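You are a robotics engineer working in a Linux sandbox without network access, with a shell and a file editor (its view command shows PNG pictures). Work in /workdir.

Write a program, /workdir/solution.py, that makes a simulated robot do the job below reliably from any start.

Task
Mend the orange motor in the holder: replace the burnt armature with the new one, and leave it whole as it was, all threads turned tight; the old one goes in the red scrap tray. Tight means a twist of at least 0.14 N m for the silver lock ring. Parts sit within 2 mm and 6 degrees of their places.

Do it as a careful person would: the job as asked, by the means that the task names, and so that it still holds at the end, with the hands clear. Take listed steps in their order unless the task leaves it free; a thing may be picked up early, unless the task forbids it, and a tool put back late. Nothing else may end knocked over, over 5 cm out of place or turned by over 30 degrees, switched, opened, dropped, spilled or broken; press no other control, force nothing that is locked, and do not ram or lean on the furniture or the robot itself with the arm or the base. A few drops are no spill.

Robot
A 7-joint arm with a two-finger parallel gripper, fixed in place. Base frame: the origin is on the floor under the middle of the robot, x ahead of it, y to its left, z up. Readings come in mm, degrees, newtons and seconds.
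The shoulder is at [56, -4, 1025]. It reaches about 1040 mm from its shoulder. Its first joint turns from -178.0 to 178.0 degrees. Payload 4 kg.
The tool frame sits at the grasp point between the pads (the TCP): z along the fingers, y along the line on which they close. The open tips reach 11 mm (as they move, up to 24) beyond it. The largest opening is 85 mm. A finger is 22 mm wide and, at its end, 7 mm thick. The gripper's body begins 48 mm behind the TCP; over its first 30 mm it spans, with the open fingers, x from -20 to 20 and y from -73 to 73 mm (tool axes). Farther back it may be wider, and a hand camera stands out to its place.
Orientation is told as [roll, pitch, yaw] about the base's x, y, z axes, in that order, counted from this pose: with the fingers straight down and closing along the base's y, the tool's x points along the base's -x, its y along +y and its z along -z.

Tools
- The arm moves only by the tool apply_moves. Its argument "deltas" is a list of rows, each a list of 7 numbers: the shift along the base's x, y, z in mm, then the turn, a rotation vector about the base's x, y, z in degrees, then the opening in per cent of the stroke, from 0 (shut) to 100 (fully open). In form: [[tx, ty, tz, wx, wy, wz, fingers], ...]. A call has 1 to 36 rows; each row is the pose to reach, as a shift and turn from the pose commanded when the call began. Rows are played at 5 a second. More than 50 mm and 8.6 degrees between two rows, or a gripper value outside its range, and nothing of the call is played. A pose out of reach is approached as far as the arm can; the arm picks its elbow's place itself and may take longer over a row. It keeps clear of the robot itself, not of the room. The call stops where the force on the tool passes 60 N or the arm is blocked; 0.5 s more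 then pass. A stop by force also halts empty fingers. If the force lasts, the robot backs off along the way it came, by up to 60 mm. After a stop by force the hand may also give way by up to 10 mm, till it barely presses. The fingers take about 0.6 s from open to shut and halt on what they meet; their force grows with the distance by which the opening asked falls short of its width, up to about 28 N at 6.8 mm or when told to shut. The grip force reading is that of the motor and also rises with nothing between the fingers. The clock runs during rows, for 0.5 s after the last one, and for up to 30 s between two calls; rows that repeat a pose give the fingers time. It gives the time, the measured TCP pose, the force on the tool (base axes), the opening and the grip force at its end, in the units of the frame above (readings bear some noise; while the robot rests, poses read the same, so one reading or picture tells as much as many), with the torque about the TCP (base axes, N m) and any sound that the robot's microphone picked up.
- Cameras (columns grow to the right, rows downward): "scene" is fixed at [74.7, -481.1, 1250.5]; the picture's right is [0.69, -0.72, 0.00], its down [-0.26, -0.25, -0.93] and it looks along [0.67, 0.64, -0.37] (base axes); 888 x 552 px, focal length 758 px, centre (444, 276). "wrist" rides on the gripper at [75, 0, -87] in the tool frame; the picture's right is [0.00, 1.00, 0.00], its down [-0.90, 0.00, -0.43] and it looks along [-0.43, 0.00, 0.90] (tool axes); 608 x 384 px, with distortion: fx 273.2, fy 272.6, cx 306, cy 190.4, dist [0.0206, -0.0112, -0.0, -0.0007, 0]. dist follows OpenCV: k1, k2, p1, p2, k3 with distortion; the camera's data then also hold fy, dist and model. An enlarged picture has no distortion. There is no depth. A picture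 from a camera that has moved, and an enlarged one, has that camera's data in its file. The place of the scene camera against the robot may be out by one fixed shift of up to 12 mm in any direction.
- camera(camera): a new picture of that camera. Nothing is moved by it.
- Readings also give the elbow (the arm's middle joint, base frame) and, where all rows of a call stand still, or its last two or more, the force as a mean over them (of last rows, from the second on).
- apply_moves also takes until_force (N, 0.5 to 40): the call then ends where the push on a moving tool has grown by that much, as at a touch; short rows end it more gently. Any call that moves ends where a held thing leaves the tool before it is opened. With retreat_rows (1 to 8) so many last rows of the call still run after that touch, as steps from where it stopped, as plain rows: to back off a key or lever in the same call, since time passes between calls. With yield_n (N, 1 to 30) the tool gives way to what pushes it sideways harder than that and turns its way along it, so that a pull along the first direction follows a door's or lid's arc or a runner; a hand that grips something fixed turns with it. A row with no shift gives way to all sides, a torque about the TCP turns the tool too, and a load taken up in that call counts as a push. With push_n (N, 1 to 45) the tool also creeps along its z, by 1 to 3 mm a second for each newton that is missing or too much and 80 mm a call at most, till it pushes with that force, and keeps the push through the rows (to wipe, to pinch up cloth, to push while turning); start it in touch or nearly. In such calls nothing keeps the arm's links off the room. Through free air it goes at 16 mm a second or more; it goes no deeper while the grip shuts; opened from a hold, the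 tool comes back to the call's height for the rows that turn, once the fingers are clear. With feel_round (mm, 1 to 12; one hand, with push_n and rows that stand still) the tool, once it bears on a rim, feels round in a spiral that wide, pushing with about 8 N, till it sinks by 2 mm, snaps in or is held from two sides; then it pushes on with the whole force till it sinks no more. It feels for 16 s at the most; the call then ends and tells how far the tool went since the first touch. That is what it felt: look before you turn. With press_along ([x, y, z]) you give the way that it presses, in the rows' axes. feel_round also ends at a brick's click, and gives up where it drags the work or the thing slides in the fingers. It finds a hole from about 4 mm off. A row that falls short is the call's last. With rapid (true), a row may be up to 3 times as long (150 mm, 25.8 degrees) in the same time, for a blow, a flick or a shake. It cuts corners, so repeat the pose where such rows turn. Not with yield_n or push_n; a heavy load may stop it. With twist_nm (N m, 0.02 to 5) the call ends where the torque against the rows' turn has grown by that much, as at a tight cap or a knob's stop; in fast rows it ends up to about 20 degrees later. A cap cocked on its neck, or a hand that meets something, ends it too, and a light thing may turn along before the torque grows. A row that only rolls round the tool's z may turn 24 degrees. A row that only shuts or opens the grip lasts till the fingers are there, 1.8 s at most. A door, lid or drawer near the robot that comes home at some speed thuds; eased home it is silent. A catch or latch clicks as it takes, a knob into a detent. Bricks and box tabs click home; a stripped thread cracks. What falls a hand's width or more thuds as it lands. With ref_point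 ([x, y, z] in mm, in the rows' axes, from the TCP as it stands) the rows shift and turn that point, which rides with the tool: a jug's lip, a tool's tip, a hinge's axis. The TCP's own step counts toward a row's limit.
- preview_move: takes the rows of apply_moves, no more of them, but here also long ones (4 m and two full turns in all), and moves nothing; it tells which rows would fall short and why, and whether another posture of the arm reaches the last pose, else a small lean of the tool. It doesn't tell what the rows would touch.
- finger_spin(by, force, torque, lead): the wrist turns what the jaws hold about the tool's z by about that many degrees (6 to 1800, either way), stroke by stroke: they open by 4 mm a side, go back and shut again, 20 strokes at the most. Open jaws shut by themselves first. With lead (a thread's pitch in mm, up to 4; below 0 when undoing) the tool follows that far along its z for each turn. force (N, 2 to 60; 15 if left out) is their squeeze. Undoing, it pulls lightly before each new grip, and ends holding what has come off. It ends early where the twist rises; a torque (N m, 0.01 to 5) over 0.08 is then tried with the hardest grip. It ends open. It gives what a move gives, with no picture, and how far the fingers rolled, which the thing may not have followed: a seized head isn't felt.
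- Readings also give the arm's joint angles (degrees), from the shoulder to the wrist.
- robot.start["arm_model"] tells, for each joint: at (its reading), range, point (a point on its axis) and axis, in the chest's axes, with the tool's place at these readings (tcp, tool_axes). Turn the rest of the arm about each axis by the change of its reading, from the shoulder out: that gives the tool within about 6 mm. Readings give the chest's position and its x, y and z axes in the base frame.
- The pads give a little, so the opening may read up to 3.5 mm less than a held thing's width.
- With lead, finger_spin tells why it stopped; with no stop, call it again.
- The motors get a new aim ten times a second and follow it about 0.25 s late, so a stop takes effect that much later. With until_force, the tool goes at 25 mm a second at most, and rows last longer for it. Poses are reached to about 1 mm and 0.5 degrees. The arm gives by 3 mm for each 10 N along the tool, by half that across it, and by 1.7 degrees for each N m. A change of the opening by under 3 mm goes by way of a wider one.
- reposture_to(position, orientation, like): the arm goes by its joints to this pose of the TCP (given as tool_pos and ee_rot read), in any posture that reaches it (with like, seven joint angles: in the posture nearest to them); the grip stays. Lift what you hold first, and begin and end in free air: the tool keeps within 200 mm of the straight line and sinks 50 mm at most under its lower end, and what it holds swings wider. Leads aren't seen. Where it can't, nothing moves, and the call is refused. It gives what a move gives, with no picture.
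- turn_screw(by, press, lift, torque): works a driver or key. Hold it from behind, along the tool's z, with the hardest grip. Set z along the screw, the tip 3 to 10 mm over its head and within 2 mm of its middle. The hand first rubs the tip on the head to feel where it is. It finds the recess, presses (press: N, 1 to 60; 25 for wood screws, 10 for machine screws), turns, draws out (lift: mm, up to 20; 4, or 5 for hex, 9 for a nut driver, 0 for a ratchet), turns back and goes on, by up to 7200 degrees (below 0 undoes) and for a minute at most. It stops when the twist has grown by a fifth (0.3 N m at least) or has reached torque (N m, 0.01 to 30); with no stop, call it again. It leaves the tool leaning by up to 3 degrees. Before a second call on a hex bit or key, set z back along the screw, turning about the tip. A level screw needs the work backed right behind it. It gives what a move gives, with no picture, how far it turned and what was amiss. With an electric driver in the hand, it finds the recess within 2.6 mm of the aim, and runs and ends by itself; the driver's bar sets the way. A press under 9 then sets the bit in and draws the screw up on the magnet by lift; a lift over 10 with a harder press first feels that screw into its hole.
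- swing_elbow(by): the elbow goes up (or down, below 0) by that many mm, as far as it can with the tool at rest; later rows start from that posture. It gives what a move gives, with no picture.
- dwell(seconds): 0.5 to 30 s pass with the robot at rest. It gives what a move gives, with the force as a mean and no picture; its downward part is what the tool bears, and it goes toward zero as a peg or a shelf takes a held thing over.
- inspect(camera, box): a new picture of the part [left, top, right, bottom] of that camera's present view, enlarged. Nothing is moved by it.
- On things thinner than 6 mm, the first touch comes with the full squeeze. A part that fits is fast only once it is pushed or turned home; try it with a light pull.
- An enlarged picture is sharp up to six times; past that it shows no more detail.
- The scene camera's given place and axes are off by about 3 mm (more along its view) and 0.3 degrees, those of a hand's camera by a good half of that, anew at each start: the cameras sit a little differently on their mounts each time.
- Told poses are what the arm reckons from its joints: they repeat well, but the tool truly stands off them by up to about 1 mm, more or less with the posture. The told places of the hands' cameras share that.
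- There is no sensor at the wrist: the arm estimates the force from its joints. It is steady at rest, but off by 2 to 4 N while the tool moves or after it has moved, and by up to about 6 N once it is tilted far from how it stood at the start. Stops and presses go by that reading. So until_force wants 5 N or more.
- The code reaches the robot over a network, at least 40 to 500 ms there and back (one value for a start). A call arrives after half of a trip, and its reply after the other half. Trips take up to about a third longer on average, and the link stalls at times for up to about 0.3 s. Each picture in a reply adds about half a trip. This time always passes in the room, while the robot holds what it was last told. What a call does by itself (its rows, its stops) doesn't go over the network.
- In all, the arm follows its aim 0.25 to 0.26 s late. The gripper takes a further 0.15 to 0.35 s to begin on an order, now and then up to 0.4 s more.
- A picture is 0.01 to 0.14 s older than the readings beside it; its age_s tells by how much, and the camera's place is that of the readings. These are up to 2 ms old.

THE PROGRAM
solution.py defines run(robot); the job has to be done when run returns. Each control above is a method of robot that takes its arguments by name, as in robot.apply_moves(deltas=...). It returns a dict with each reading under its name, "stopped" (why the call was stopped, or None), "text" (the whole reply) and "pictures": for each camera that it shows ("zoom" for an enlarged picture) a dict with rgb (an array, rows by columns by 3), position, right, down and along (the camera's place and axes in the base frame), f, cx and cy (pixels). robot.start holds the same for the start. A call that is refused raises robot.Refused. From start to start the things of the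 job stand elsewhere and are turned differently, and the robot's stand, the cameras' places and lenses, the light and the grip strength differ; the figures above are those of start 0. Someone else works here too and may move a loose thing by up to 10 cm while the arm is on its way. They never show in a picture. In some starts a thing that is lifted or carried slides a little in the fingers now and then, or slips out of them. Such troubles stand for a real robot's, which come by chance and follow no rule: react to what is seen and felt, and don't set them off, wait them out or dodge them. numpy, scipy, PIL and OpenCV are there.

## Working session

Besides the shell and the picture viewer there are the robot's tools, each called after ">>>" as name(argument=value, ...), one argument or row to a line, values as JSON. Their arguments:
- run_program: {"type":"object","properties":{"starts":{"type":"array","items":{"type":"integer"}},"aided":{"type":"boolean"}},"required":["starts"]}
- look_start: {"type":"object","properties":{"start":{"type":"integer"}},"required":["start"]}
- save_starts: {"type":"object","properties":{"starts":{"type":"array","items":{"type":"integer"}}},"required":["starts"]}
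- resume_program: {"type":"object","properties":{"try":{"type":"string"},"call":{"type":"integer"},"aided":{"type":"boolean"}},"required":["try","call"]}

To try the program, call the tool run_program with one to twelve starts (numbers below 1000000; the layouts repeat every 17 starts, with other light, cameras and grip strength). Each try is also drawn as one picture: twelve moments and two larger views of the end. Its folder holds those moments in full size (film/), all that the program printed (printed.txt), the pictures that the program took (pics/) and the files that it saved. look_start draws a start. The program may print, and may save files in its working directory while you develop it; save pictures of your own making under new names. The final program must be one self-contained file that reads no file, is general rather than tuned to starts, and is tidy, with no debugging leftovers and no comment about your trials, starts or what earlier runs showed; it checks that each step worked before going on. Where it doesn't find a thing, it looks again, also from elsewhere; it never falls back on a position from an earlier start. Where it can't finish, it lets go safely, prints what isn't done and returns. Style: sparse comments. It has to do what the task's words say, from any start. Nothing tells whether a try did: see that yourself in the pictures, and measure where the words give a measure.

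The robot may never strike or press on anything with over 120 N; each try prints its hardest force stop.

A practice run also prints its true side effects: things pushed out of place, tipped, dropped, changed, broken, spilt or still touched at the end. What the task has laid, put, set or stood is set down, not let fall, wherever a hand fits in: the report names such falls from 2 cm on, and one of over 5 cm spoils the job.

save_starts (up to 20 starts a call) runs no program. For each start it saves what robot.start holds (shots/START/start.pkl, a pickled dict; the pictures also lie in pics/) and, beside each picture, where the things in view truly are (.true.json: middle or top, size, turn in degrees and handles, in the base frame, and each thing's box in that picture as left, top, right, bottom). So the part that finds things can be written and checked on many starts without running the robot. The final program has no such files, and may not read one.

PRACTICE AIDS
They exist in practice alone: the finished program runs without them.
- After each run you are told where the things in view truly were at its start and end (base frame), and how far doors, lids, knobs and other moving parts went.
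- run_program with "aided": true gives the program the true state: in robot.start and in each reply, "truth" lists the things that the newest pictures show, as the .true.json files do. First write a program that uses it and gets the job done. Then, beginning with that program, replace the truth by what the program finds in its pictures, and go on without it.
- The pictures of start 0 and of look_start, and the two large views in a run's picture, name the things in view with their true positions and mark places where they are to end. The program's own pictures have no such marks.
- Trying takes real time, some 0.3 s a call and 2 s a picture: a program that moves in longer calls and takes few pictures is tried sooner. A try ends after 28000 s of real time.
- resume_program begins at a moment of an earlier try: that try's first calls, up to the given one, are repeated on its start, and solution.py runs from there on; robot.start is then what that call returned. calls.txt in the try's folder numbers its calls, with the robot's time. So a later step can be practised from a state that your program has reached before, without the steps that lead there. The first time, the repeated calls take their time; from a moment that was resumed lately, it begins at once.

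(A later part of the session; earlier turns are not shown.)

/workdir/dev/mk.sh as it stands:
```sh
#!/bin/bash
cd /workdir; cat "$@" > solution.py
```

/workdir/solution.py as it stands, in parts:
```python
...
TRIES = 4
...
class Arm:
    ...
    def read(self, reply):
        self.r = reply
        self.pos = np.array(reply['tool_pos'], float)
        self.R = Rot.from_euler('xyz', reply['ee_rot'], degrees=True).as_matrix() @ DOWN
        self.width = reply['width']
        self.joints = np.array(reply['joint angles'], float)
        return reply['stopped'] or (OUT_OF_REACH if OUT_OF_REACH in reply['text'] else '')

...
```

```bash
cd /workdir && diff dev/job_050.py dev/job.py; cat dev/mkdev.sh dev/mkfinal.sh
```

```text
8a9
>         self.grips = {}    # the yaw, lean and opening that are known to suit a part where it stands
266a268,269
>                 if self.held is PLATE and self.arm.width < 2 * TOWER:
>                     hand[hand >= margin] = np.minimum(hand[hand >= margin], self.square_room(foot[fit][hand >= margin], yaw))
291c294,303
<     def choose_grasp(self, part, foot):
---
>     def square_room(self, foot, line):
>         """The room for the best grip that is not askew, on a plate at these places with its towers on this line."""
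>         rooms = []
>         for yaw, lean in product((line - 90, line + 90), (-6, 0, 6)):
>             pos = self.grasp_pose(PLATE, foot, yaw, lean)
>             reached = in_reach(pos * [1, 1, 0] + (self.bench + 165) * UP, yaw, lean)
>             rooms.append(np.where(reached, self.hand_room(pos, yaw, lean, PLATE.width + 16), -np.inf))
>         return np.max(rooms, axis=0)
> 
>     def choose_grasp(self, part, foot, askew_cost=18.0):
301,302c313,314
<                 unturned = (part in self.yaws) * (6 * (turn == 0) - 0.12 * abs(turn))
<                 options.append((merit + unturned - 20 * missed - 18 * self.is_askew(part, yaw), yaw, lean, part.width + spare))
---
>                 merit -= 20 * missed + askew_cost * self.is_askew(part, yaw) + 0.12 * abs(turn) * (part in self.yaws)
>                 options.append((merit, yaw, lean, part.width + spare))
338c350
<         yaw, lean, opening = self.choose_grasp(part, foot)
---
>         yaw, lean, opening = self.grips.pop(part, None) or self.choose_grasp(part, foot)
357a370,371
>                 if part in self.places and part not in self.grips:
>                     self.grips[part] = self.choose_grasp(part, at(self.places[part], self.bench), askew_cost=80.0)
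441c455
<             place, turn = at(xy, self.bench), wrap(yaw - self.arm.yaw)
---
>             place, turn, grip = at(xy, self.bench), wrap(yaw - self.arm.yaw), (yaw, lean, part.width + 16)
459a474,475
>                         if abs(lean) < 20 and not self.is_askew(part, yaw):
>                             self.grips[part] = grip
#!/bin/bash
cd /workdir; dev/mk.sh dev/{head,arm,view,fit,parts,edges,fallen,bench,calib,job,dbg}.py "$@"; python3 -c "import solution"
#!/bin/bash
cd /workdir; dev/mk.sh dev/{head,arm,view,fit,parts,edges,fallen,bench,calib,job,run}.py; python3 -c "import solution"
```

```bash
cd /workdir && cat dev/job.py
```

```text
class Job:
    def __init__(self, robot):
        self.robot, self.arm = robot, Arm(robot)
        self.mount, self.gains, self.bench = np.zeros(6), 1.0, USUAL_BENCH
        self.motor = self.map = self.tray = self.block = self.first_views = None
        self.places = {}    # where parts stand on the bench
        self.grips = {}    # the yaw, lean and opening that are known to suit a part where it stands
        self.yaws = {}    # the hand's yaw as it set the bell and the spacer down
        self.held = self.foot = self.axis = None    # the part in the fingers, with its foot and axis in the tool frame
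        self.plate_turn = self.plate_heading = None    # the line of the brush towers, now and as it was in the motor
        self.misses = []    # the yaws and leans of the grips that have failed since the last good one

    # Looking

    def look(self):
        return View(self.robot.camera(camera='wrist')['pictures']['wrist'], self.mount, self.gains)

    def zoom(self, point, span):
        v = EYE_AXES @ (self.arm.R.T @ (point - self.arm.pos) - EYE - self.mount[:3])
        lens = self.robot.start['pictures']['wrist']
        size = np.array(lens['rgb'].shape[1::-1], float)
        half = size / 2 * np.clip(lens['f'] * span / v[2] / size[1], 1 / 6, 1)
        middle = np.clip([lens['cx'], lens['cy']] + lens['f'] * v[:2] / v[2], half, size - half)
        box = [int(round(b)) for b in (*(middle - half), *(middle + half))]
        return View(self.robot.inspect(camera='wrist', box=box)['pictures']['zoom'], self.mount, self.gains)

    def close_up(self, part, foot, axis=UP, margin=0.0):
        return self.zoom(foot + axis * 0.7 * part.height, margin + (56 if part in ROTORS else 2 * part.radius + 20))

    def overlook(self, xy, aside=0.0):
        """A picture straight down on the bench around xy, from above everything on it."""
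        yaw = outward_yaw(xy)
        pos = at(xy + 130 * heading(yaw) + aside * heading(yaw + 90), self.bench + 292)
        self.travel(pos, yaw, 25.0, None if self.held else 85.0)
        return self.look()

    def find_motor(self):
        guesses = motor_guesses(View(self.robot.start['pictures']['scene']))[:3]
        self.arm.go(at(self.arm.aim, max(self.arm.aim[2], self.bench + 360)))
        self.arm.untwist()
        for near in guesses + [SHOULDER[:2] + 620 * heading(a) for a in (0, -35, 35, -70, 70)]:
            first = self.overlook(near)
            seen = sorted((first.on_level(p, self.bench + 98) for p in bells_from_above(first)), key=lambda p: gap(p, near))
            for point in seen[:3]:
                # A drawing of the motor on the leaflet shifts differently between two views than the motor does.
                second = self.overlook(point[:2], 70.0)
                again = [second.on_level(p, self.bench + 98) for p in bells_from_above(second)]
                match = [p for p in again if gap(p, point) < 3 + 0.03 * gap(first.eye, second.eye)]
                if match:
                    self.motor = (match[0][:2] + point[:2]) / 2
                    self.gains = WOOD / wood_colour(second, self.motor, self.bench)
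                    return
        raise Trouble('the motor is not to be found')

    def survey(self):
        """Maps the bench anew and finds the tray and the new armature on it."""
        views = [self.overlook(self.motor, aside) for aside in (-20.0, 110.0)][::-1]
        self.map = BenchMap(views, self.motor, self.bench)
        self.first_views = self.first_views or views
        self.places.pop(NEW, None)
        spots = [xy for xy in copper_spots(views, self.motor, self.bench) if self.map.is_open(xy)]
        if spots and self.held is not NEW:
            self.places[NEW] = spots[0]
        self.note_places()
        if not self.held:
            self.arm.untwist()
        self.tray = next(filter(None, (find_tray(v, self.motor, self.bench) for v in views)), None)
        return views

    def note_places(self, *disc):
        """Tells the map which things on it are known, shadows and all."""
        known = [(xy, 44.0 if part is NEW else part.radius + 10 + part.height / 2) for part, xy in self.places.items()]
        self.map.leave_out([(self.motor, 52.0)] + known + [disc] * bool(disc))

    def turned(self, degrees):
        """The yaw over the motor that is turned so far the way that takes the camera away from the leaflet."""
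        yaws = outward_yaw(self.motor) + np.array([-90, 90])
        side = np.argmax([self.map.look_up(self.map.tall, self.motor - 110 * heading(yaw)) for yaw in yaws])
        return outward_yaw(self.motor) + degrees * (2 * side - 1)

    def calibrate(self):
        """Finds the motor's axis, the bench's height and the camera's true place on the hand."""
        sightings, near = [], self.motor
        yaw = outward_yaw(self.motor)
        for turn, back, height in ((0, 0, 190), (0, 55, 150), (0, 0, 128), (0, -25, 150), (90, 0, 128), (150, 0, 160), (150, 0, 128)):
            pos = at(near + back * heading(yaw), self.bench + height)
            while not in_reach(pos, yaw, 0.0) and gap(pos, SHOULDER) > 500:
                pos += at(5 * heading(yaw), 0)
            self.travel(pos, self.turned(turn), 0.0, 85.0)
            view = self.zoom(at(near, self.bench + BUSH_TOP), 50)
            bush = find_bush(view, near, self.bench + BUSH_TOP)
            if bush is not None:
                sightings.append((view.pic, view.axes @ (bush - view.eye)))
                near = bush[:2] if len(sightings) == 1 else near
        if len(sightings) < 5:
            raise Trouble("the motor's top is not to be seen clearly")
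        bush, self.mount, _ = solve_mount(sightings)
        self.motor, self.bench = bush[:2], bush[2] - BUSH_TOP
        self.feel_bench()
        bush, self.mount, miss = solve_mount(sightings, self.bench + BUSH_TOP)
        self.motor = bush[:2]
        if miss > 0.8:
            raise Trouble('the views of the motor do not agree')

    def feel_bench(self):
        for _ in range(3):
            xy, yaw, _ = self.free_spot(8.0, lambda yaw, lean: tip_reach(0) * UP, 0.0, 20.0)
            self.travel(at(xy, self.carry_height()), yaw, 0.0, 0.0)
            if self.spot_is_bare(xy):
                self.move(at(xy, self.bench + tip_reach(0) + 12))
                touched = self.arm.go(at(xy, self.bench + tip_reach(0) - 12), step=1.0, hold=0, until_force=5)
                felt = self.arm.pos[2] - tip_reach(0)
                if touched and abs(felt - self.bench) < 8:
                    self.bench = self.map.bench = felt
                    return
            self.survey()
        raise Trouble('no bare place on the bench to feel')

    def recognise(self, view, part, foot, reach, share):
        """The foot of the upright part, if the view shows it within reach of this one."""
        foot, match = fit_outline(view, part, foot, np.eye(3), reach)
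        if match < share * part.clear:
            return None
        if part is PLATE:
            line = tower_heading(view, foot)
            if line is None:
                return None
            self.plate_turn = line if self.plate_turn is None else self.plate_turn + wrap(line - self.plate_turn, 180)
        return foot

    def see_on_bench(self, part, foot, reach, share=0.68):
        return self.recognise(self.close_up(part, foot, margin=2 * reach - 8), part, foot, (reach, reach, 0), share)

    def see_in_motor(self, part):
        """How far above its seat the part sits on the motor's axis; None if it is not there."""
        seat = at(self.motor, self.bench + part.seat)
        for back, height in ((0, 155 if part in ROTORS else 135), (20, 155)):
            yaw = outward_yaw(self.motor)
            self.travel(at(self.motor + back * heading(yaw), self.bench + height), yaw, 0.0, part.width + 16)
            foot = self.recognise(self.close_up(part, seat), part, seat + 3 * UP, (0.35, 0.35, 6), 0.72 if part in (BELL, *ROTORS) else 0.5)
            if foot is not None:
                return foot[2] - seat[2]
        return None

    def see_held(self, higher=3.0):
        """Measures how the part now sits in the fingers; false if it is askew past telling."""
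        arm, part = self.arm, self.held
        foot, axis, across = arm.pos + arm.R @ self.foot, arm.R @ self.axis, arm.R[:, 1]
        view = self.close_up(part, foot, axis, margin=4 + 14 * (part in ROTORS))
        pads = foot + axis * (axis @ (arm.pos + arm.R[:, 2] * (tip_reach(arm.width) - 3) - foot))
        foot, axes, match = fit_held(view, part, foot, np.column_stack([np.cross(across, axis), across, axis]), pads, higher)
        if match < 0.55 * part.clear:
            return False
        self.foot = arm.R.T @ (foot - arm.pos)
        if axes[:, 2] @ axis < np.cos(np.radians(2.5)):
            self.axis = arm.R.T @ axes[:, 2]
        return True

    # Getting about

    @staticmethod
    def footprint(part):
        return [(34.0, 21.0), (12.0, 80.0)] if part is NEW else [(part.radius, part.height)]

    def posts(self, leave_out=None):
        posts = [(self.motor, 48.0, 24.0), (self.motor, 27.0, 55.0), (self.motor, 22.0, 86.0), (self.motor, 15.0, 106.0)]
        posts += [(self.block, 34.0, 21.0)] * (self.block is not None)
        return posts + [(xy, *size) for part, xy in self.places.items() if part is not leave_out for size in self.footprint(part)]

    def hand_room(self, pos, yaw, lean, opening, leave_out=None):
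        """How far the hand and forearm stay from everything, with the tool at these positions."""
        hand, R, pos = hand_outline(opening), posture(yaw, lean), np.asarray(pos)[..., None, :]
        points, wrist = pos + hand @ R.T, pos - WRIST_TO_TCP * R[:, 2]
        body = points[..., hand[:, 2] < -40, 2].min(-1) - self.bench
        forearm = self.map.leaflet_room(wrist + np.linspace(0, 0.45, 6)[:, None] * (SHOULDER + 250 * UP - wrist) - 40 * UP, 80).min(-1)
        return np.min([self.map.room(points, self.posts(leave_out)), 2 * body - 8, forearm], axis=0)

    def carry_height(self):
        if self.held is None:
            return self.bench + SHAFT_TOP + 50
        hangs = np.linalg.norm(self.foot) + self.held.radius * abs(self.axis[0])
        return self.bench + max(SHAFT_TOP + 40, (CAN_RIM + 14 if self.held in ROTORS else SHAFT_TOP + 16) + hangs)

    def move(self, pos, yaw=None, lean=None, **options):
        stopped = self.arm.go(pos, yaw, lean, **options)
        self.check_hold(stopped)
        if stopped and np.linalg.norm(self.arm.pos - pos) > (20 if stopped == OUT_OF_REACH else 4):
            raise Trouble(f'the arm was stopped on its way ({stopped})')

    def check_hold(self, stopped=''):
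        if self.held and ('left the tool' in stopped or self.arm.width < 2.2):
            self.held = None
            raise Slipped

    def rise(self, step=12.0, **options):
        if self.arm.aim[2] < self.carry_height() - 1:
            self.move(at(self.arm.aim, self.carry_height()), step=step, hold=0, **options)

    def detour(self, goal, yaw, lean, opening):
        """A place to go by and turn at, where the straight way passes too near the leaflet."""
        arm, s = self.arm, np.linspace(0, 1, 24)
        turn = arm.turn_to(yaw, goal)
        hands = np.array([hand_outline(opening) @ posture(arm.yaw + turn * k, arm.lean + (lean - arm.lean) * k).T for k in s])

        def room(a, b, hand):
            return self.map.leaflet_room((a + (b - a) * s[:, None])[:, None] + hand).min()

        enough = min(18, room(arm.aim, arm.aim, hands[0]) - 3, room(goal, goal, hands[-1]) - 3)
        if room(arm.aim, goal, hands) >= enough:
            return None
        height = max(self.carry_height(), min(arm.aim[2], goal[2]))
        vias = [at((arm.aim + goal)[:2] / 2 + shift, height) for shift in grid((200, 25.0), (200, 25.0))]
        vias = [v for v in vias if gap(v, SHOULDER) > 350 and in_reach(v, arm.yaw, lean) and in_reach(v, yaw, lean)]
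        return max(vias, default=None, key=lambda v: min(enough, room(arm.aim, v, hands[0]), room(v, v, hands), room(v, goal, hands[-1]))
                   - 0.01 * (gap(arm.aim, v) + gap(v, goal)))

    def travel(self, pos, yaw, lean=0.0, opening=None):
        """Up, across and down; big leans are taken up and left on the spot."""
        arm = self.arm
        level = np.clip(lean, -24, 30)
        if gap(arm.aim, pos) > 60 or abs(wrap(yaw - arm.yaw)) > 10 or arm.aim[2] < self.bench + SHAFT_TOP + 15:
            self.rise()
        if not -25 < arm.lean < 31:
            self.move(arm.aim, lean=np.clip(arm.lean, 0, 30), hold=0)
        over = at(pos, max(pos[2], min(self.carry_height(), arm.aim[2] + 1)))
        over = pos if over[2] < pos[2] + 8 else over
        step = 18.0 if self.held else 35.0
        via = self.detour(over, yaw, level, max(arm.width, opening or 0.0)) if self.map else None
        if via is not None:
            self.move(via, step=step, hold=0)
            self.move(via, yaw, level, hold=0)
        self.move(over, yaw, level, opening=opening, step=step, hold=3)
        if level != lean:
            arm.raise_elbow()
            self.move(over, lean=lean, hold=3)
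            arm.raise_elbow()
        if over[2] > pos[2]:
            self.move(pos, step=step / 2, hold=3)

    def best_reachable(self, options):
        """The best of these (merit, position, yaw, lean, ...) options that the arm can take up, without its merit."""
        for _, pos, yaw, lean, *more in sorted(options, key=lambda o: -o[0])[:16]:
            if self.arm.can_reach(at(pos, self.carry_height()), pos, yaw, lean):
                return pos, yaw, lean, *more
        return None

    def free_spot(self, radius, offset, wanted, opening):
        """The bare place near the motor with most room for a part and the hand, which leans as wanted if it can.

        offset gives the tool's position from that place for a yaw and a lean."""
        xy = grid((340, 10.0), (340, 10.0)) + self.motor
        reach = np.linalg.norm(xy - SHOULDER[:2], axis=1)
        inland = (self.map.look_up(self.map.edge, xy) > radius + 30) & (self.map.look_up(self.map.tall, xy) > 52)
        xy = xy[(reach < 770) & (reach > 380) & inland]
        foot = np.column_stack([xy, np.full(len(xy), self.bench)])
        own = self.map.room(foot[:, None], self.posts()) - radius
        foot, own = foot[own > 6], own[own > 6]
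        site = 0.1 * np.minimum(self.map.look_up(self.map.edge, foot), 110) - 0.05 * np.linalg.norm(foot[:, :2] - self.motor, axis=1)
        for margin, lean in product((6.0, 1.5), [*np.linspace(wanted, 0, 1 + int(abs(wanted) / 6)), 6.0, 12.0]):
            options = []
            for turn in range(-150, 151, 15):
                yaw = outward_yaw(self.motor) + turn
                pos = foot + offset(yaw, lean)
                fit = np.flatnonzero(in_reach(pos, yaw, lean) & in_reach(pos * [1, 1, 0] + self.carry_height() * UP, yaw, lean))
                hand = self.hand_room(pos[fit], yaw, lean, opening)
                if self.held is PLATE and self.arm.width < 2 * TOWER:
< truncated lines 269-498 >
...       return yaw + turn
        best = self.best_reachable((min(room(t), 25) - 0.05 * abs(t), *pose(t)) for t in range(-135, 136, 15) if in_reach(*pose(t)))

    def fit_in(self):
        """Lowers the held part on to its seat, shifting it a little where it catches; parks it if it will not go."""
        part = self.held
        seat = at(self.motor, self.bench + part.seat + THREAD * (part is RING))
        yaw, lean = self.fitting_yaw(seat), standing_lean(self.axis)
        if yaw is None:
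            return self.park()
        self.travel(at(self.rest_pose(seat, yaw, lean), self.carry_height()), yaw, lean)
        if not self.see_held(0.3) and part is not NEW:
            return self.park()
        start = self.bench + (CAN_RIM if part is NEW else SHAFT_TOP) + 4 - seat[2]
        for nudge in [(0, 0)] * 2 + [r * heading(yaw + a) for r in (0.9, 1.8, 3.0)[:2 + (part is NEW)] for a in (0, 180, 90, 270)]:
            place, lean = seat + at(nudge, 0), standing_lean(self.axis)
            self.move(self.rest_pose(place, yaw, lean) + start * UP, lean=lean, step=4.0, hold=3)
            high = self.lower_to(place, 4)
            if high > 1.5 and self.see_held(0.0):
                high = self.foot_height() - seat[2]
            if high < (4 if part is NEW else 1.8):
                return self.let_go()
            start = high + 3
            self.move(self.arm.aim + 3 * UP, step=1.5, hold=0)
        self.rise(4.0)
        self.park()

    def scrap(self):
        """Lays the held armature down in the tray, leaning so that it tips over as its end touches."""
        for _ in range(3):
            if self.tray:
                pos, yaw, lean, under = self.choose_tray_pose()
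                self.travel(at(pos, self.carry_height()), yaw, 0.0)
                view = self.look()
                if np.mean(coloured(view.sample(view.project(under)), 'red')) > 0.5:
                    self.move(at(pos, self.carry_height()), yaw, lean)
                    self.move(pos + 50 * UP, step=14.0)
                    stopped = self.arm.go(pos, step=2.5, hold=0, until_force=6)
                    self.check_hold(stopped)
                    if stopped == OUT_OF_REACH and self.arm.pos[2] > pos[2] + 20:
                        raise Trouble("the tray's floor is out of reach")
                    self.held = None
                    self.arm.jaws(self.arm.width + 16)
                    self.move(self.arm.aim + 25 * (UP - self.arm.aim_R[:, 2]), step=8.0, hold=0)
                    return
            self.survey()
        raise Trouble('the scrap tray is not to be found')

    def choose_tray_pose(self):
        """The position, yaw and lean for laying the armature down, and the points of the tray's floor beneath."""
        middle, long_side = self.tray
        upright, options = abs(standing_lean(self.axis)) < 45, []
        lean = 42.0 if upright else np.clip(resting_lean(BURNT, self.axis), -24, 30)
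        for k in range(4):
            yaw = long_side + 90 * k
            if upright:
                pos = at(middle + 14 * heading(yaw), self.bench + TRAY_FLOOR + 18) - tip_reach(BURNT.width) * posture(yaw, lean)[:, 2]
            else:
                pos = self.rest_pose(at(middle, self.bench + TRAY_FLOOR - 4), yaw, lean)
            off = abs(wrap(yaw - outward_yaw(middle)))
            if in_reach(at(pos, self.carry_height()), yaw, lean) and off < 135:
                options.append((min(self.hand_room(pos + 22 * UP, yaw, lean, 25), 20) + 6 * (k % 2 == 0) - 0.05 * off, pos, yaw, lean))
        best = self.best_reachable(options)
        if best is None:
            raise Trouble('the scrap tray is out of reach')
        floor = middle + grid((40, 10), (30, 10)) @ [heading(long_side), heading(long_side + 90)]
        return *best, np.array([at(xy, self.bench + TRAY_FLOOR) for xy in floor])

    def see_in_tray(self):
        """The place where something lies in the tray, if anything does."""
        views = self.survey()
        if not self.tray:
            return None
        plan = Plan(views[0], self.tray[0], self.bench + TRAY_FLOOR + 11, 90, 1.5)
        tray = coloured(plan.rgb, 'red')
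        things = blobs(shrink(hull(tray), 3) & ~spread(tray, 1), 200 / plan.cell ** 2) if tray.any() else []
        return plan.place(max(things, key=lambda b: b[1][4])[0]) if things else None

    # Finding what has been moved or dropped

    def clues(self, part, views):
        """Places that look different than at first, the likeliest to be this part first."""
        found = [(0.45, at(self.motor, self.bench + (42 if part in ROTORS else CAN_RIM - 8)))]
        plans = [Plan(View(v.pic, self.mount, self.gains), self.motor, self.bench + 6, 420, 1.0) for v in self.first_views + views]
        for view, plan in zip(views, plans[2:]):
            light = wood_colour(view, self.motor, self.bench)[1]
            own, known = coloured(plan.rgb, part.colour, light), cover(view, plan, self.posts()[2:], self.bench)
            new = plan.seen & (plan.pixels[..., 1] < ABOVE_FINGERS) & changed(plan, plans[0]) & changed(plan, plans[1])
            new &= (own | ~known & ~coloured(plan.rgb, 'wood', 0.6 * light))
            for _, box, mask in blobs(spread(shrink(new, 1), 3), 110):
                if max(box[2:4]) < 110:
                    size = box[4] / (3.2 * (part.radius + 3) ** 2)
                    merit = min(np.mean(own[mask & new]), 0.4) + 0.3 * min(size, 1 / size) - 0.45 * np.mean(known[mask])
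                    found.append((merit, at(plan.place(box[:2] + box[2:4] / 2), self.bench)))
        return [place for _, place in sorted(found, key=lambda f: -f[0]) if self.map.is_open(place)]

    def hover_by(self, xy):
        """Brings the camera over a place on the bench; false if no way there is free."""
        options = []
        for turn in range(-120, 121, 30):
            yaw = outward_yaw(xy) + turn
            for back, lean in ((40, 12.0), (90, 30.0)):
                pos = at(xy + back * heading(yaw), self.carry_height())
                room = self.hand_room(pos, yaw, lean, 40.0)
                if room > 6 and in_reach(pos, yaw, lean):
                    options.append((min(room, 20) - 0.05 * abs(turn) - 0.2 * lean, yaw, lean, pos))
        if options:
            _, yaw, lean, pos = max(options, key=lambda o: o[0])
            self.travel(pos, yaw, lean, 40.0)
        return bool(options)

    def examine(self, part, near):
        """The foot and axis of the part, if two close looks show it near this place."""
        arm, span = self.arm, 125 if part in ROTORS else 2 * part.radius + 50
        if not self.hover_by(near[:2]):
            return None
        on_motor = near[2] > self.bench + 30
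        middle = near + UP * (45 if on_motor and part in ROTORS else 10)
        first = self.zoom(middle, span)
        sides = [arm.aim + at(45 * heading(arm.yaw + a), 0) for a in (-90, 90, 0)]
        self.move(max(sides, key=lambda pos: min(self.hand_room(pos, arm.yaw, arm.lean, 40.0), 20) * in_reach(pos, arm.yaw, arm.lean)))
        found = identify([first, self.zoom(middle, span)], part, near, 32 if part in ROTORS and not on_motor else 20, on_motor)
        # The bare rim of the can looks much like the ring.
        return None if found and part is RING and gap(found[0], self.motor) < 2.5 and abs(found[1][2]) > 0.99 else found

    def search(self, part):
        """Looks over the bench from more and more places, and closely at each likely thing."""
        examined = []
        for outward, asides in ((0, ()), (150, (120.0, -20.0)), (30, (260.0, 400.0))):
            centre = self.motor - outward * heading(outward_yaw(self.motor))
            views = [self.overlook(centre, aside) for aside in asides] or self.survey()
            xy = self.places.pop(NEW, None) if part is NEW else None
            if xy is not None and self.hover_by(xy):
                foot = self.see_on_bench(NEW, at(xy, self.bench + BLOCK_FOOT), 12)
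                if foot is not None:
                    return foot, UP
            most = len(examined) + 5
            for place in self.clues(part, views):
                if len(examined) < most and all(np.linalg.norm(place - other) > 15 for other in examined):
                    examined.append(place)
                    found = self.examine(part, place)
                    if found:
                        return found
        raise Trouble(f'the {part.name} is not to be found')

    def recover(self, part, near=None):
        """Finds a part that was moved or dropped and stands it up; a lying armature is taken up instead."""
        self.places.pop(part, None)
        for _ in range(2 * TRIES):
            foot, axis = near is not None and self.examine(part, at(near, self.bench)) or self.search(part)
            level = self.bench + BLOCK_FOOT * (part is NEW)
            standing = self.see_on_bench(part, at(foot, level), 4) if axis[2] > 0.96 and abs(foot[2] - level) < 5 else None
            if standing is not None:
                self.places[part] = standing[:2]
                return self.note_places()
            self.note_places((foot + axis * part.height / 2)[:2], max(part.radius, part.height / 2) + 5)
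            self.take_fallen(part, foot, axis)
            if self.held is BURNT or self.held is NEW and self.arm.width < 12:
                return
            near = self.park() if self.held else foot[:2]
            if part in self.places:
                return self.note_places()
        raise Trouble(f'the {part.name} cannot be stood up again')

    # The steps

    def stroke(self, degrees, **options):
        """Turns the lock ring once, by 170 degrees at most, with the camera on the side away from the leaflet."""
        pos = at(self.motor, self.bench + RING.seat + 2 + tip_reach(RING.width))
        yaw = sorted(self.turned(end) for end in (-20, 150))[degrees > 0]
        if self.arm.aim[2] > pos[2] + 10:
            self.travel(at(self.motor, self.bench + 135), yaw, 0.0, RING.width + 20)
        self.move(pos, yaw, 0.0, opening=RING.width + 20, step=6.0)
        return self.arm.spin(by=degrees, force=40, lead=PITCH if degrees > 0 else -PITCH, **options)

    def undo_ring(self):
        if self.see_in_motor(RING) is None:
            raise Trouble('the lock ring is not to be seen')
        for _ in range(20):
            if 'come off' in self.stroke(-170):
                self.arm.grip, self.held = 0.0, RING
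                self.foot, self.axis = UP * (tip_reach(RING.width) - 1.5), -UP
                with suppress(Slipped):
                    self.move(at(self.motor, self.carry_height()), lean=0.0, step=4.0)
                return
        raise Trouble('the lock ring does not come off')

    def remove(self, part):
        for _ in range(TRIES):
            try:
                if not self.held:
                    rise = self.see_in_motor(part)
                    if rise is None:
                        return self.recover(part)
                    if part is PLATE and self.plate_heading is None:
                        self.plate_heading = self.plate_turn
                    self.take_from_motor(part, rise)
                if self.held:
                    near = self.park()
                    return None if part in self.places else self.recover(part, near)
            except Slipped:
                pass
        raise Trouble(f'the {part.name} cannot be taken off')

    def discard(self):
        """An armature that slips into the tray is taken up again and laid down."""
        self.survey()
        for _ in range(TRIES):
            try:
                rise = self.see_in_motor(BURNT)
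                if rise is None:
                    self.recover(BURNT, self.see_in_tray())
                else:
                    self.take_from_motor(BURNT, rise)
                if self.held:
                    self.scrap()
                    if self.see_in_tray() is not None:
                        return
            except Slipped:
                pass
            except Trouble:
                if self.held:
                    raise
                break
        if self.see_in_tray() is None:
            raise Trouble('the burnt armature does not get into the tray')
        print('The burnt armature slipped into the tray and could not be laid down afresh.')

    def install(self, part):
        rise = None
        for _ in range(2 * TRIES):
            try:
                if rise is not None:
                    self.take_from_motor(part, rise)
                else:
                    if part not in self.places:
                        self.recover(part)
                    if not self.held:
                        self.take_from_bench(part)
                    if not self.held:
                        continue
                if self.held:
                    self.fit_in()
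            except Slipped:
                pass
            rise = None if part in self.places else self.see_in_motor(part)
            if rise is not None and rise < 2.2 + 1.2 * THREAD * (part is RING):
                return
        raise Trouble(f'the {part.name} cannot be fitted')

    def tighten_ring(self):
        """Turns the ring till it stops at twice the twist asked for, and stops there again."""
        stops = 0
        for _ in range(16):
            tight = 'torque' in self.stroke(60 if stops else 170, torque=0.3)
            stops += tight
            if stops > 1 and tight and abs(self.arm.r['fingers rolled']) < 15:
                break
        self.arm.grip = 80.0
        self.rise(6.0)
        rise = self.see_in_motor(RING)
        if not stops or rise is None or rise > 2.2:
            raise Trouble('the lock ring does not turn tight')

    def mend(self, todo):
        """Works through the steps, striking each off the list as it is done."""
        self.find_motor()
        self.survey()
        self.calibrate()
        while todo:
            _, step = todo[0]
            step()
            todo.pop(0)
        self.overlook(self.motor)

    def steps(self):
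        return ([('undo the lock ring', self.undo_ring)]
                + [(f'take off the {p.name}', partial(self.remove, p)) for p in (RING, BELL, SPACER, PLATE)]
                + [('put the burnt armature in the tray', self.discard)]
                + [(f'fit the {p.name}', partial(self.install, p)) for p in (NEW, PLATE, SPACER, BELL, RING)]
                + [('tighten the lock ring', self.tighten_ring)])

    def back_off(self):
        """Sets down whatever is held, on the bench, and lifts the hand clear."""
        arm = self.arm
        if self.held:
            try:
                self.park()
            except (Trouble, Slipped):
                pass
        if self.held:
            arm.go(at(arm.aim, self.bench + 15), step=4.0, hold=0, until_force=6)
            arm.jaws(arm.width + 14)
        arm.go(at(arm.aim, max(arm.aim[2], self.bench + 170)), step=10.0)
```

```bash
cd /workdir && sed -n 262,502p dev/job.py
```

```text
            options = []
            for turn in range(-150, 151, 15):
                yaw = outward_yaw(self.motor) + turn
                pos = foot + offset(yaw, lean)
                fit = np.flatnonzero(in_reach(pos, yaw, lean) & in_reach(pos * [1, 1, 0] + self.carry_height() * UP, yaw, lean))
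                hand = self.hand_room(pos[fit], yaw, lean, opening)
                if self.held is PLATE and self.arm.width < 2 * TOWER:
                    hand[hand >= margin] = np.minimum(hand[hand >= margin], self.square_room(foot[fit][hand >= margin], yaw))
                merit = np.minimum(np.minimum(own[fit], hand + 8), 28) + site[fit] - 0.03 * abs(turn) - 100 * (hand < margin)
                options += [(merit[k], pos[fit[k]], yaw, lean) for k in np.argsort(-merit)[:2] if hand[k] >= margin]
            best = self.best_reachable(options)
            if best:
                return (best[0] - offset(*best[1:]))[:2], *best[1:]
        raise Trouble('there is no room on the bench')

    def spot_is_bare(self, xy):
        view = self.look()
        plan = Plan(view, xy, self.bench, 24, 2.0)
        open_to_view = plan.seen & (plan.pixels[..., 1] < 150) & (np.linalg.norm(plan.xy - xy, axis=-1) < 24)
        wood = coloured(cv2.blur(plan.rgb, (2, 2)), 'wood', 0.7 * wood_colour(view, xy, self.bench)[1])
        return np.sum(open_to_view & ~wood) < 20

    # Taking hold

    def grasp_pose(self, part, foot, yaw, lean):
        tips = foot + UP * (part.tips + 8 * np.sin(np.radians(abs(lean))))
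        return tips - tip_reach(part.width) * posture(yaw, lean)[:, 2]

    def is_askew(self, part, yaw):
        """Whether this grip is one that serves only to shift the plate, and not to fit it."""
        return part is PLATE and abs(wrap(self.plate_turn - 90 - yaw, 180)) > 8

    def square_room(self, foot, line):
        """The room for the best grip that is not askew, on a plate at these places with its towers on this line."""
        rooms = []
        for yaw, lean in product((line - 90, line + 90), (-6, 0, 6)):
            pos = self.grasp_pose(PLATE, foot, yaw, lean)
            reached = in_reach(pos * [1, 1, 0] + (self.bench + 165) * UP, yaw, lean)
            rooms.append(np.where(reached, self.hand_room(pos, yaw, lean, PLATE.width + 16), -np.inf))
        return np.max(rooms, axis=0)

    def choose_grasp(self, part, foot, askew_cost=18.0):
        """The yaw, lean and opening, within reach, with the most room round the hand."""
        options = []
        for turn, lean, spare in product(range(-180, 180, 15), range(-24, 25, 6), (16, 8)):
            yaw = turn + (self.plate_turn if part is PLATE else self.yaws.get(part, outward_yaw(foot)))
            pos, off = self.grasp_pose(part, foot, yaw, lean), abs(wrap(yaw - outward_yaw(foot)))
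            if (off < 151 or part is PLATE) and in_reach(at(pos, self.bench + (168 if part is NEW else 156)), yaw, lean):
                room = self.hand_room(pos, yaw, lean, part.width + spare, part)
                missed = sum(abs(wrap(yaw - y, 180)) < 25 for y, _ in self.misses)
                merit = min(room, 14) + 3 * min(room - 3, 0) - 0.8 * abs(lean) - 0.02 * off + 0.75 * spare
                merit -= 20 * missed + askew_cost * self.is_askew(part, yaw) + 0.12 * abs(turn) * (part in self.yaws)
                options.append((merit, yaw, lean, part.width + spare))
        if not options:
            raise Trouble(f'the {part.name} is out of reach')
        return max(options)[1:]

    def close_on(self, part, foot, width, axis=UP, goal=None):
        """Goes down round the part and grips; false if the fingers meet something first or shut to the wrong width."""
        arm = self.arm
        goal = self.grasp_pose(part, foot, arm.yaw, arm.lean) if goal is None else goal
        opening = arm.width
        self.misses.append((arm.yaw, arm.lean))
        arm.go(goal, step=3.0, hold=3, until_force=8)
        if np.linalg.norm(arm.pos - goal) > 1.8:
            return False
        arm.jaws(0)
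        if not min(part.width, width) - 1.2 < arm.width < max(part.width, width) + 1.4:
            arm.jaws(opening)
            return False
        self.held, self.misses = part, []
        self.foot, self.axis = arm.R.T @ (foot - arm.pos) * [1, 0, 1], arm.R.T @ axis * [1, 0, 1]
        self.axis /= np.linalg.norm(self.axis)
        return True

    def take_from_motor(self, part, rise):
        foot = at(self.motor, self.bench + part.seat + rise * (rise > 2))
        yaw = outward_yaw(self.motor)
        if part is PLATE:
            yaw += wrap(self.plate_turn - 90 - yaw, 180)
        self.move(at(self.motor, self.arm.aim[2]), yaw, hold=0)
        self.move(self.grasp_pose(part, foot, 0, 0) + 8 * UP, step=8.0)
        if self.close_on(part, foot, part.width):
            self.rise(5.0, until_force=25)

    def take_from_bench(self, part):
        """Takes a standing part up; a plate that can only be gripped askew is moved to a free place instead."""
        foot = at(self.places[part], self.bench + BLOCK_FOOT * (part is NEW))
        yaw, lean, opening = self.grips.pop(part, None) or self.choose_grasp(part, foot)
        askew = self.is_askew(part, yaw)
        self.travel(at(self.grasp_pose(part, foot, yaw, lean), self.carry_height()), yaw, lean, part.width + 16)
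        foot = self.see_on_bench(part, foot, 12)
        if foot is not None:
            self.move(self.grasp_pose(part, foot, yaw, lean) + UP * (part.height - part.tips + 14), step=15.0, hold=3)
            foot = self.see_on_bench(part, foot, 5, 0.45)
        if foot is None:
            del self.places[part]
            return
        self.places[part] = foot[:2]
        if part is PLATE and not askew:
            yaw += wrap(self.plate_turn - 90 - yaw, 180)
        self.move(at(self.grasp_pose(part, foot, yaw, lean), self.arm.aim[2] - 4), yaw, opening=opening)
        if self.close_on(part, foot, TOWER if askew else part.width):
            self.block = foot[:2] if part is NEW else self.block
            del self.places[part]
            self.move(self.arm.aim + 20 * UP, step=4.0, hold=0)
            if askew:
                self.park()
                if part in self.places and part not in self.grips:
                    self.grips[part] = self.choose_grasp(part, at(self.places[part], self.bench), askew_cost=80.0)
        else:
            self.survey()

    def tray_room(self, points):
        """How far these points are within the tray's walls."""
        middle, long_side = self.tray
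        sides = np.abs((points[..., :2] - middle) @ np.column_stack([heading(long_side), heading(long_side + 90)]))
        return (np.array(TRAY_SIZE) / 2 - 2.5 - sides).min(-1)

    def fallen_grips(self, part, foot, axis, by_core):
        """The (merit, position, yaw, lean, width) of the grips across a fallen part's axis from which the hand can stand it up."""
        waist = CORE if by_core else part.waist
        width = part.width if part in ROTORS and not by_core else 2 * part.radius
        to_fit = part is NEW and not by_core
        leans = (-40, 92) if to_fit else (-180, 180) if part in ROTORS else LEANS
        yaws = outward_yaw(foot) + np.arange(-150, 151, 30) if abs(axis[2]) > 0.96 else bearing(axis) + np.array([0, 180])
        in_tray = self.tray and self.tray_room(foot + axis * part.height / 2) > 0
        for (foot, axis), yaw, lean in product(either_end(part, foot, axis), yaws, (-47, -36, -24, -12, 0, 12, 24, 40, 55)):
            yaw = outward_yaw(foot) + np.clip(wrap(yaw - outward_yaw(foot)), -168, 168)
            pos, hold = side_grip(part, foot, axis, yaw, lean, waist, width)
            hand = pos + hand_outline(width + 12) @ posture(yaw, lean).T
            on_wall = in_tray and np.any((self.tray_room(hand) < 0) & (hand[:, 2] < self.bench + TRAY_RIM))
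            if on_wall or self.map.leaflet_room(hand).min() < -10:
                continue
            wanted = standing_lean(posture(yaw, lean).T @ axis)
            short = min(abs(wanted - np.clip(wanted, *leans)), 60 if axis[2] > -0.6 else 180)
            room = self.hand_room(pos, yaw, lean, width + 12, part)
            missed = sum(abs(wrap(yaw - y)) + abs(lean - n) < 20 for y, n in self.misses)
            if in_reach(pos, yaw, lean) and in_reach(at(pos, self.carry_height()), yaw, lean):
                yield (2 * hold + 2 * min(room, 8) + 8 * min(room - 2, 0) - 0.6 * short - 0.15 * abs(wanted) * to_fit
                       - 0.1 * abs(lean) - 0.03 * abs(wrap(yaw - outward_yaw(foot))) - 15 * missed), pos, yaw, lean, width

    def take_fallen(self, part, foot, axis):
        """An armature is gripped by its commutator and by its core in turn, till one of them can be got at."""
        by_core = part in ROTORS and len(self.misses) % 2 == (part is NEW)
        best = self.best_reachable(self.fallen_grips(part, foot, axis, by_core))
        if best is None and part in ROTORS:
            best = self.best_reachable(self.fallen_grips(part, foot, axis, not by_core))
        if best is None:
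            raise Trouble(f'the {part.name} lies where the fingers cannot get at it')
        pos, yaw, lean, width = best
        foot, axis = min(either_end(part, foot, axis), key=lambda end: abs(standing_lean(posture(yaw, lean).T @ end[1]) - 15))
        self.travel(at(pos, max(pos[2] + 40, self.carry_height())), yaw, lean, width + 12)
        with suppress(Slipped):
            if self.close_on(part, foot, width, axis, pos):
                self.move(self.arm.aim + 30 * UP, step=4.0, hold=0, until_force=25)

    # Putting down

    def rest_pose(self, place, yaw, lean):
        """The tool's position that has the held part's middle over this place and its lowest point on it."""
        foot, axis = posture(yaw, lean) @ self.foot, posture(yaw, lean) @ self.axis
        return place - at(foot + axis * self.held.height / 2, self.held.lowest(foot, axis))

    def foot_height(self):
        return self.held.lowest(self.arm.pos + self.arm.R @ self.foot, self.arm.R @ self.axis)

    def lower_to(self, place, slack):
        """Lowers the held part till it touches; gives how far above this place it then is."""
        goal = self.rest_pose(place, self.arm.yaw, self.arm.lean)
        self.check_hold(self.arm.go(goal - slack * UP, step=1.5, hold=0, until_force=6))
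        return self.foot_height() - place[2]

    def roll_over(self):
        """With a flat part's rim on the bench, draws the hand round that point so that the part turns in the fingers toward its foot."""
        arm, radius = self.arm, self.held.radius
        axis = arm.R @ self.axis
        away, first = -at(heading(bearing(axis)), 0), np.arcsin(axis[2])
        arc = [radius * (away * (np.sin(a) - np.sin(first)) + UP * (np.cos(a) - np.cos(first))) for a in np.linspace(first, 0.7, 16)]
        arm.play([(arm.aim + shift - 1.5 * UP, arm.aim_R) for shift in arc])

    def let_go(self):
        part, self.held = self.held, None
        self.arm.jaws(self.arm.width + 14)
        self.move(self.arm.aim + UP * (part.height - part.tips + 12), step=6.0, hold=3)

    def park(self):
        """Sets the held part down on a bare place, as upright as the hand can lean; gives that place."""
        part = self.held
        for _ in range(3):
            wanted = resting_lean(part, self.axis)
            size = part.height / 2 if part in ROTORS else part.radius + 8 * (abs(wanted) > 25)
            xy, yaw, lean = self.free_spot(size, partial(self.rest_pose, np.zeros(3)), wanted, self.arm.width + 18)
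            place, turn, grip = at(xy, self.bench), wrap(yaw - self.arm.yaw), (yaw, lean, part.width + 16)
            self.travel(at(self.rest_pose(place, yaw, lean), self.carry_height()), yaw, lean)
            if part is PLATE:
                self.plate_turn += turn
            elif part in (BELL, SPACER):
                self.yaws[part] = yaw
            if self.spot_is_bare(xy):
                self.see_held()
                lean += np.clip(resting_lean(part, self.axis) - wanted, -12, 12)
                tilt = abs(standing_lean(self.axis) - lean)
                self.check_hold(self.arm.go(self.rest_pose(place, yaw, lean) + 16 * UP, lean=lean, step=14.0, until_force=15))
                high = self.lower_to(place, 6)
                if min(high, self.arm.pos[2] - tip_reach(part.width) - self.bench + 3) < 7 + 5 * (tilt > 10):
                    if part in (PLATE, RING) and 50 < tilt < 112:
                        self.roll_over()
                    self.let_go()
                    foot = self.see_on_bench(part, place, 6) if tilt < 15 else None
                    if foot is not None:
                        self.places[part] = foot[:2]
                        if abs(lean) < 20 and not self.is_askew(part, yaw):
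                            self.grips[part] = grip
                    return xy
            self.survey()
        raise Trouble(f'the {part.name} cannot be put down')

    def fitting_yaw(self, seat):
        """The yaw at which the held part sits in the motor as it did before, or else one that the hand has room for."""
        yaw, lean = outward_yaw(self.motor), standing_lean(self.axis)
        if self.held is PLATE:
            turn, self.plate_turn = wrap(self.plate_heading - self.plate_turn), self.plate_heading
            return self.arm.yaw + turn
        back = wrap(self.arm.yaw - self.yaws.pop(self.held, self.arm.yaw))
        others = [post for post in self.posts() if post[0] is not self.motor]

        def pose(turn):
            return self.rest_pose(seat, yaw + turn, lean), yaw + turn, lean

        def room(turn):
            return self.map.room(pose(turn)[0] + hand_outline(25) @ posture(yaw + turn, lean).T, others)

        for turn in (back, 0.0) if abs(lean) <= 25 else ():
            reachable = abs(lean) < 3 or in_reach(at(pose(turn)[0], self.carry_height()), yaw + turn, lean)
            if reachable and abs(turn) < 136 and room(turn) >= min(12, room(0) - 3):
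                return yaw + turn
        best = self.best_reachable((min(room(t), 25) - 0.05 * abs(t), *pose(t)) for t in range(-135, 136, 15) if in_reach(*pose(t)))

    def fit_in(self):
```

```bash
cd /workdir && python3 - <<'E'
p='dev/job.py'
s=open(p).read()
a='''        self.places.pop(part, None)
        for _ in range(2 * TRIES):
            foot, axis = near'''
b='''        self.places.pop(part, None)
        self.grips.clear()
        for _ in range(2 * TRIES):
            foot, axis = near'''
assert s.count(a)==1
open(p,'w').write(s.replace(a,b))
E
bash dev/mkdev.sh && wc -l solution.py
```

```text
1681 solution.py
```

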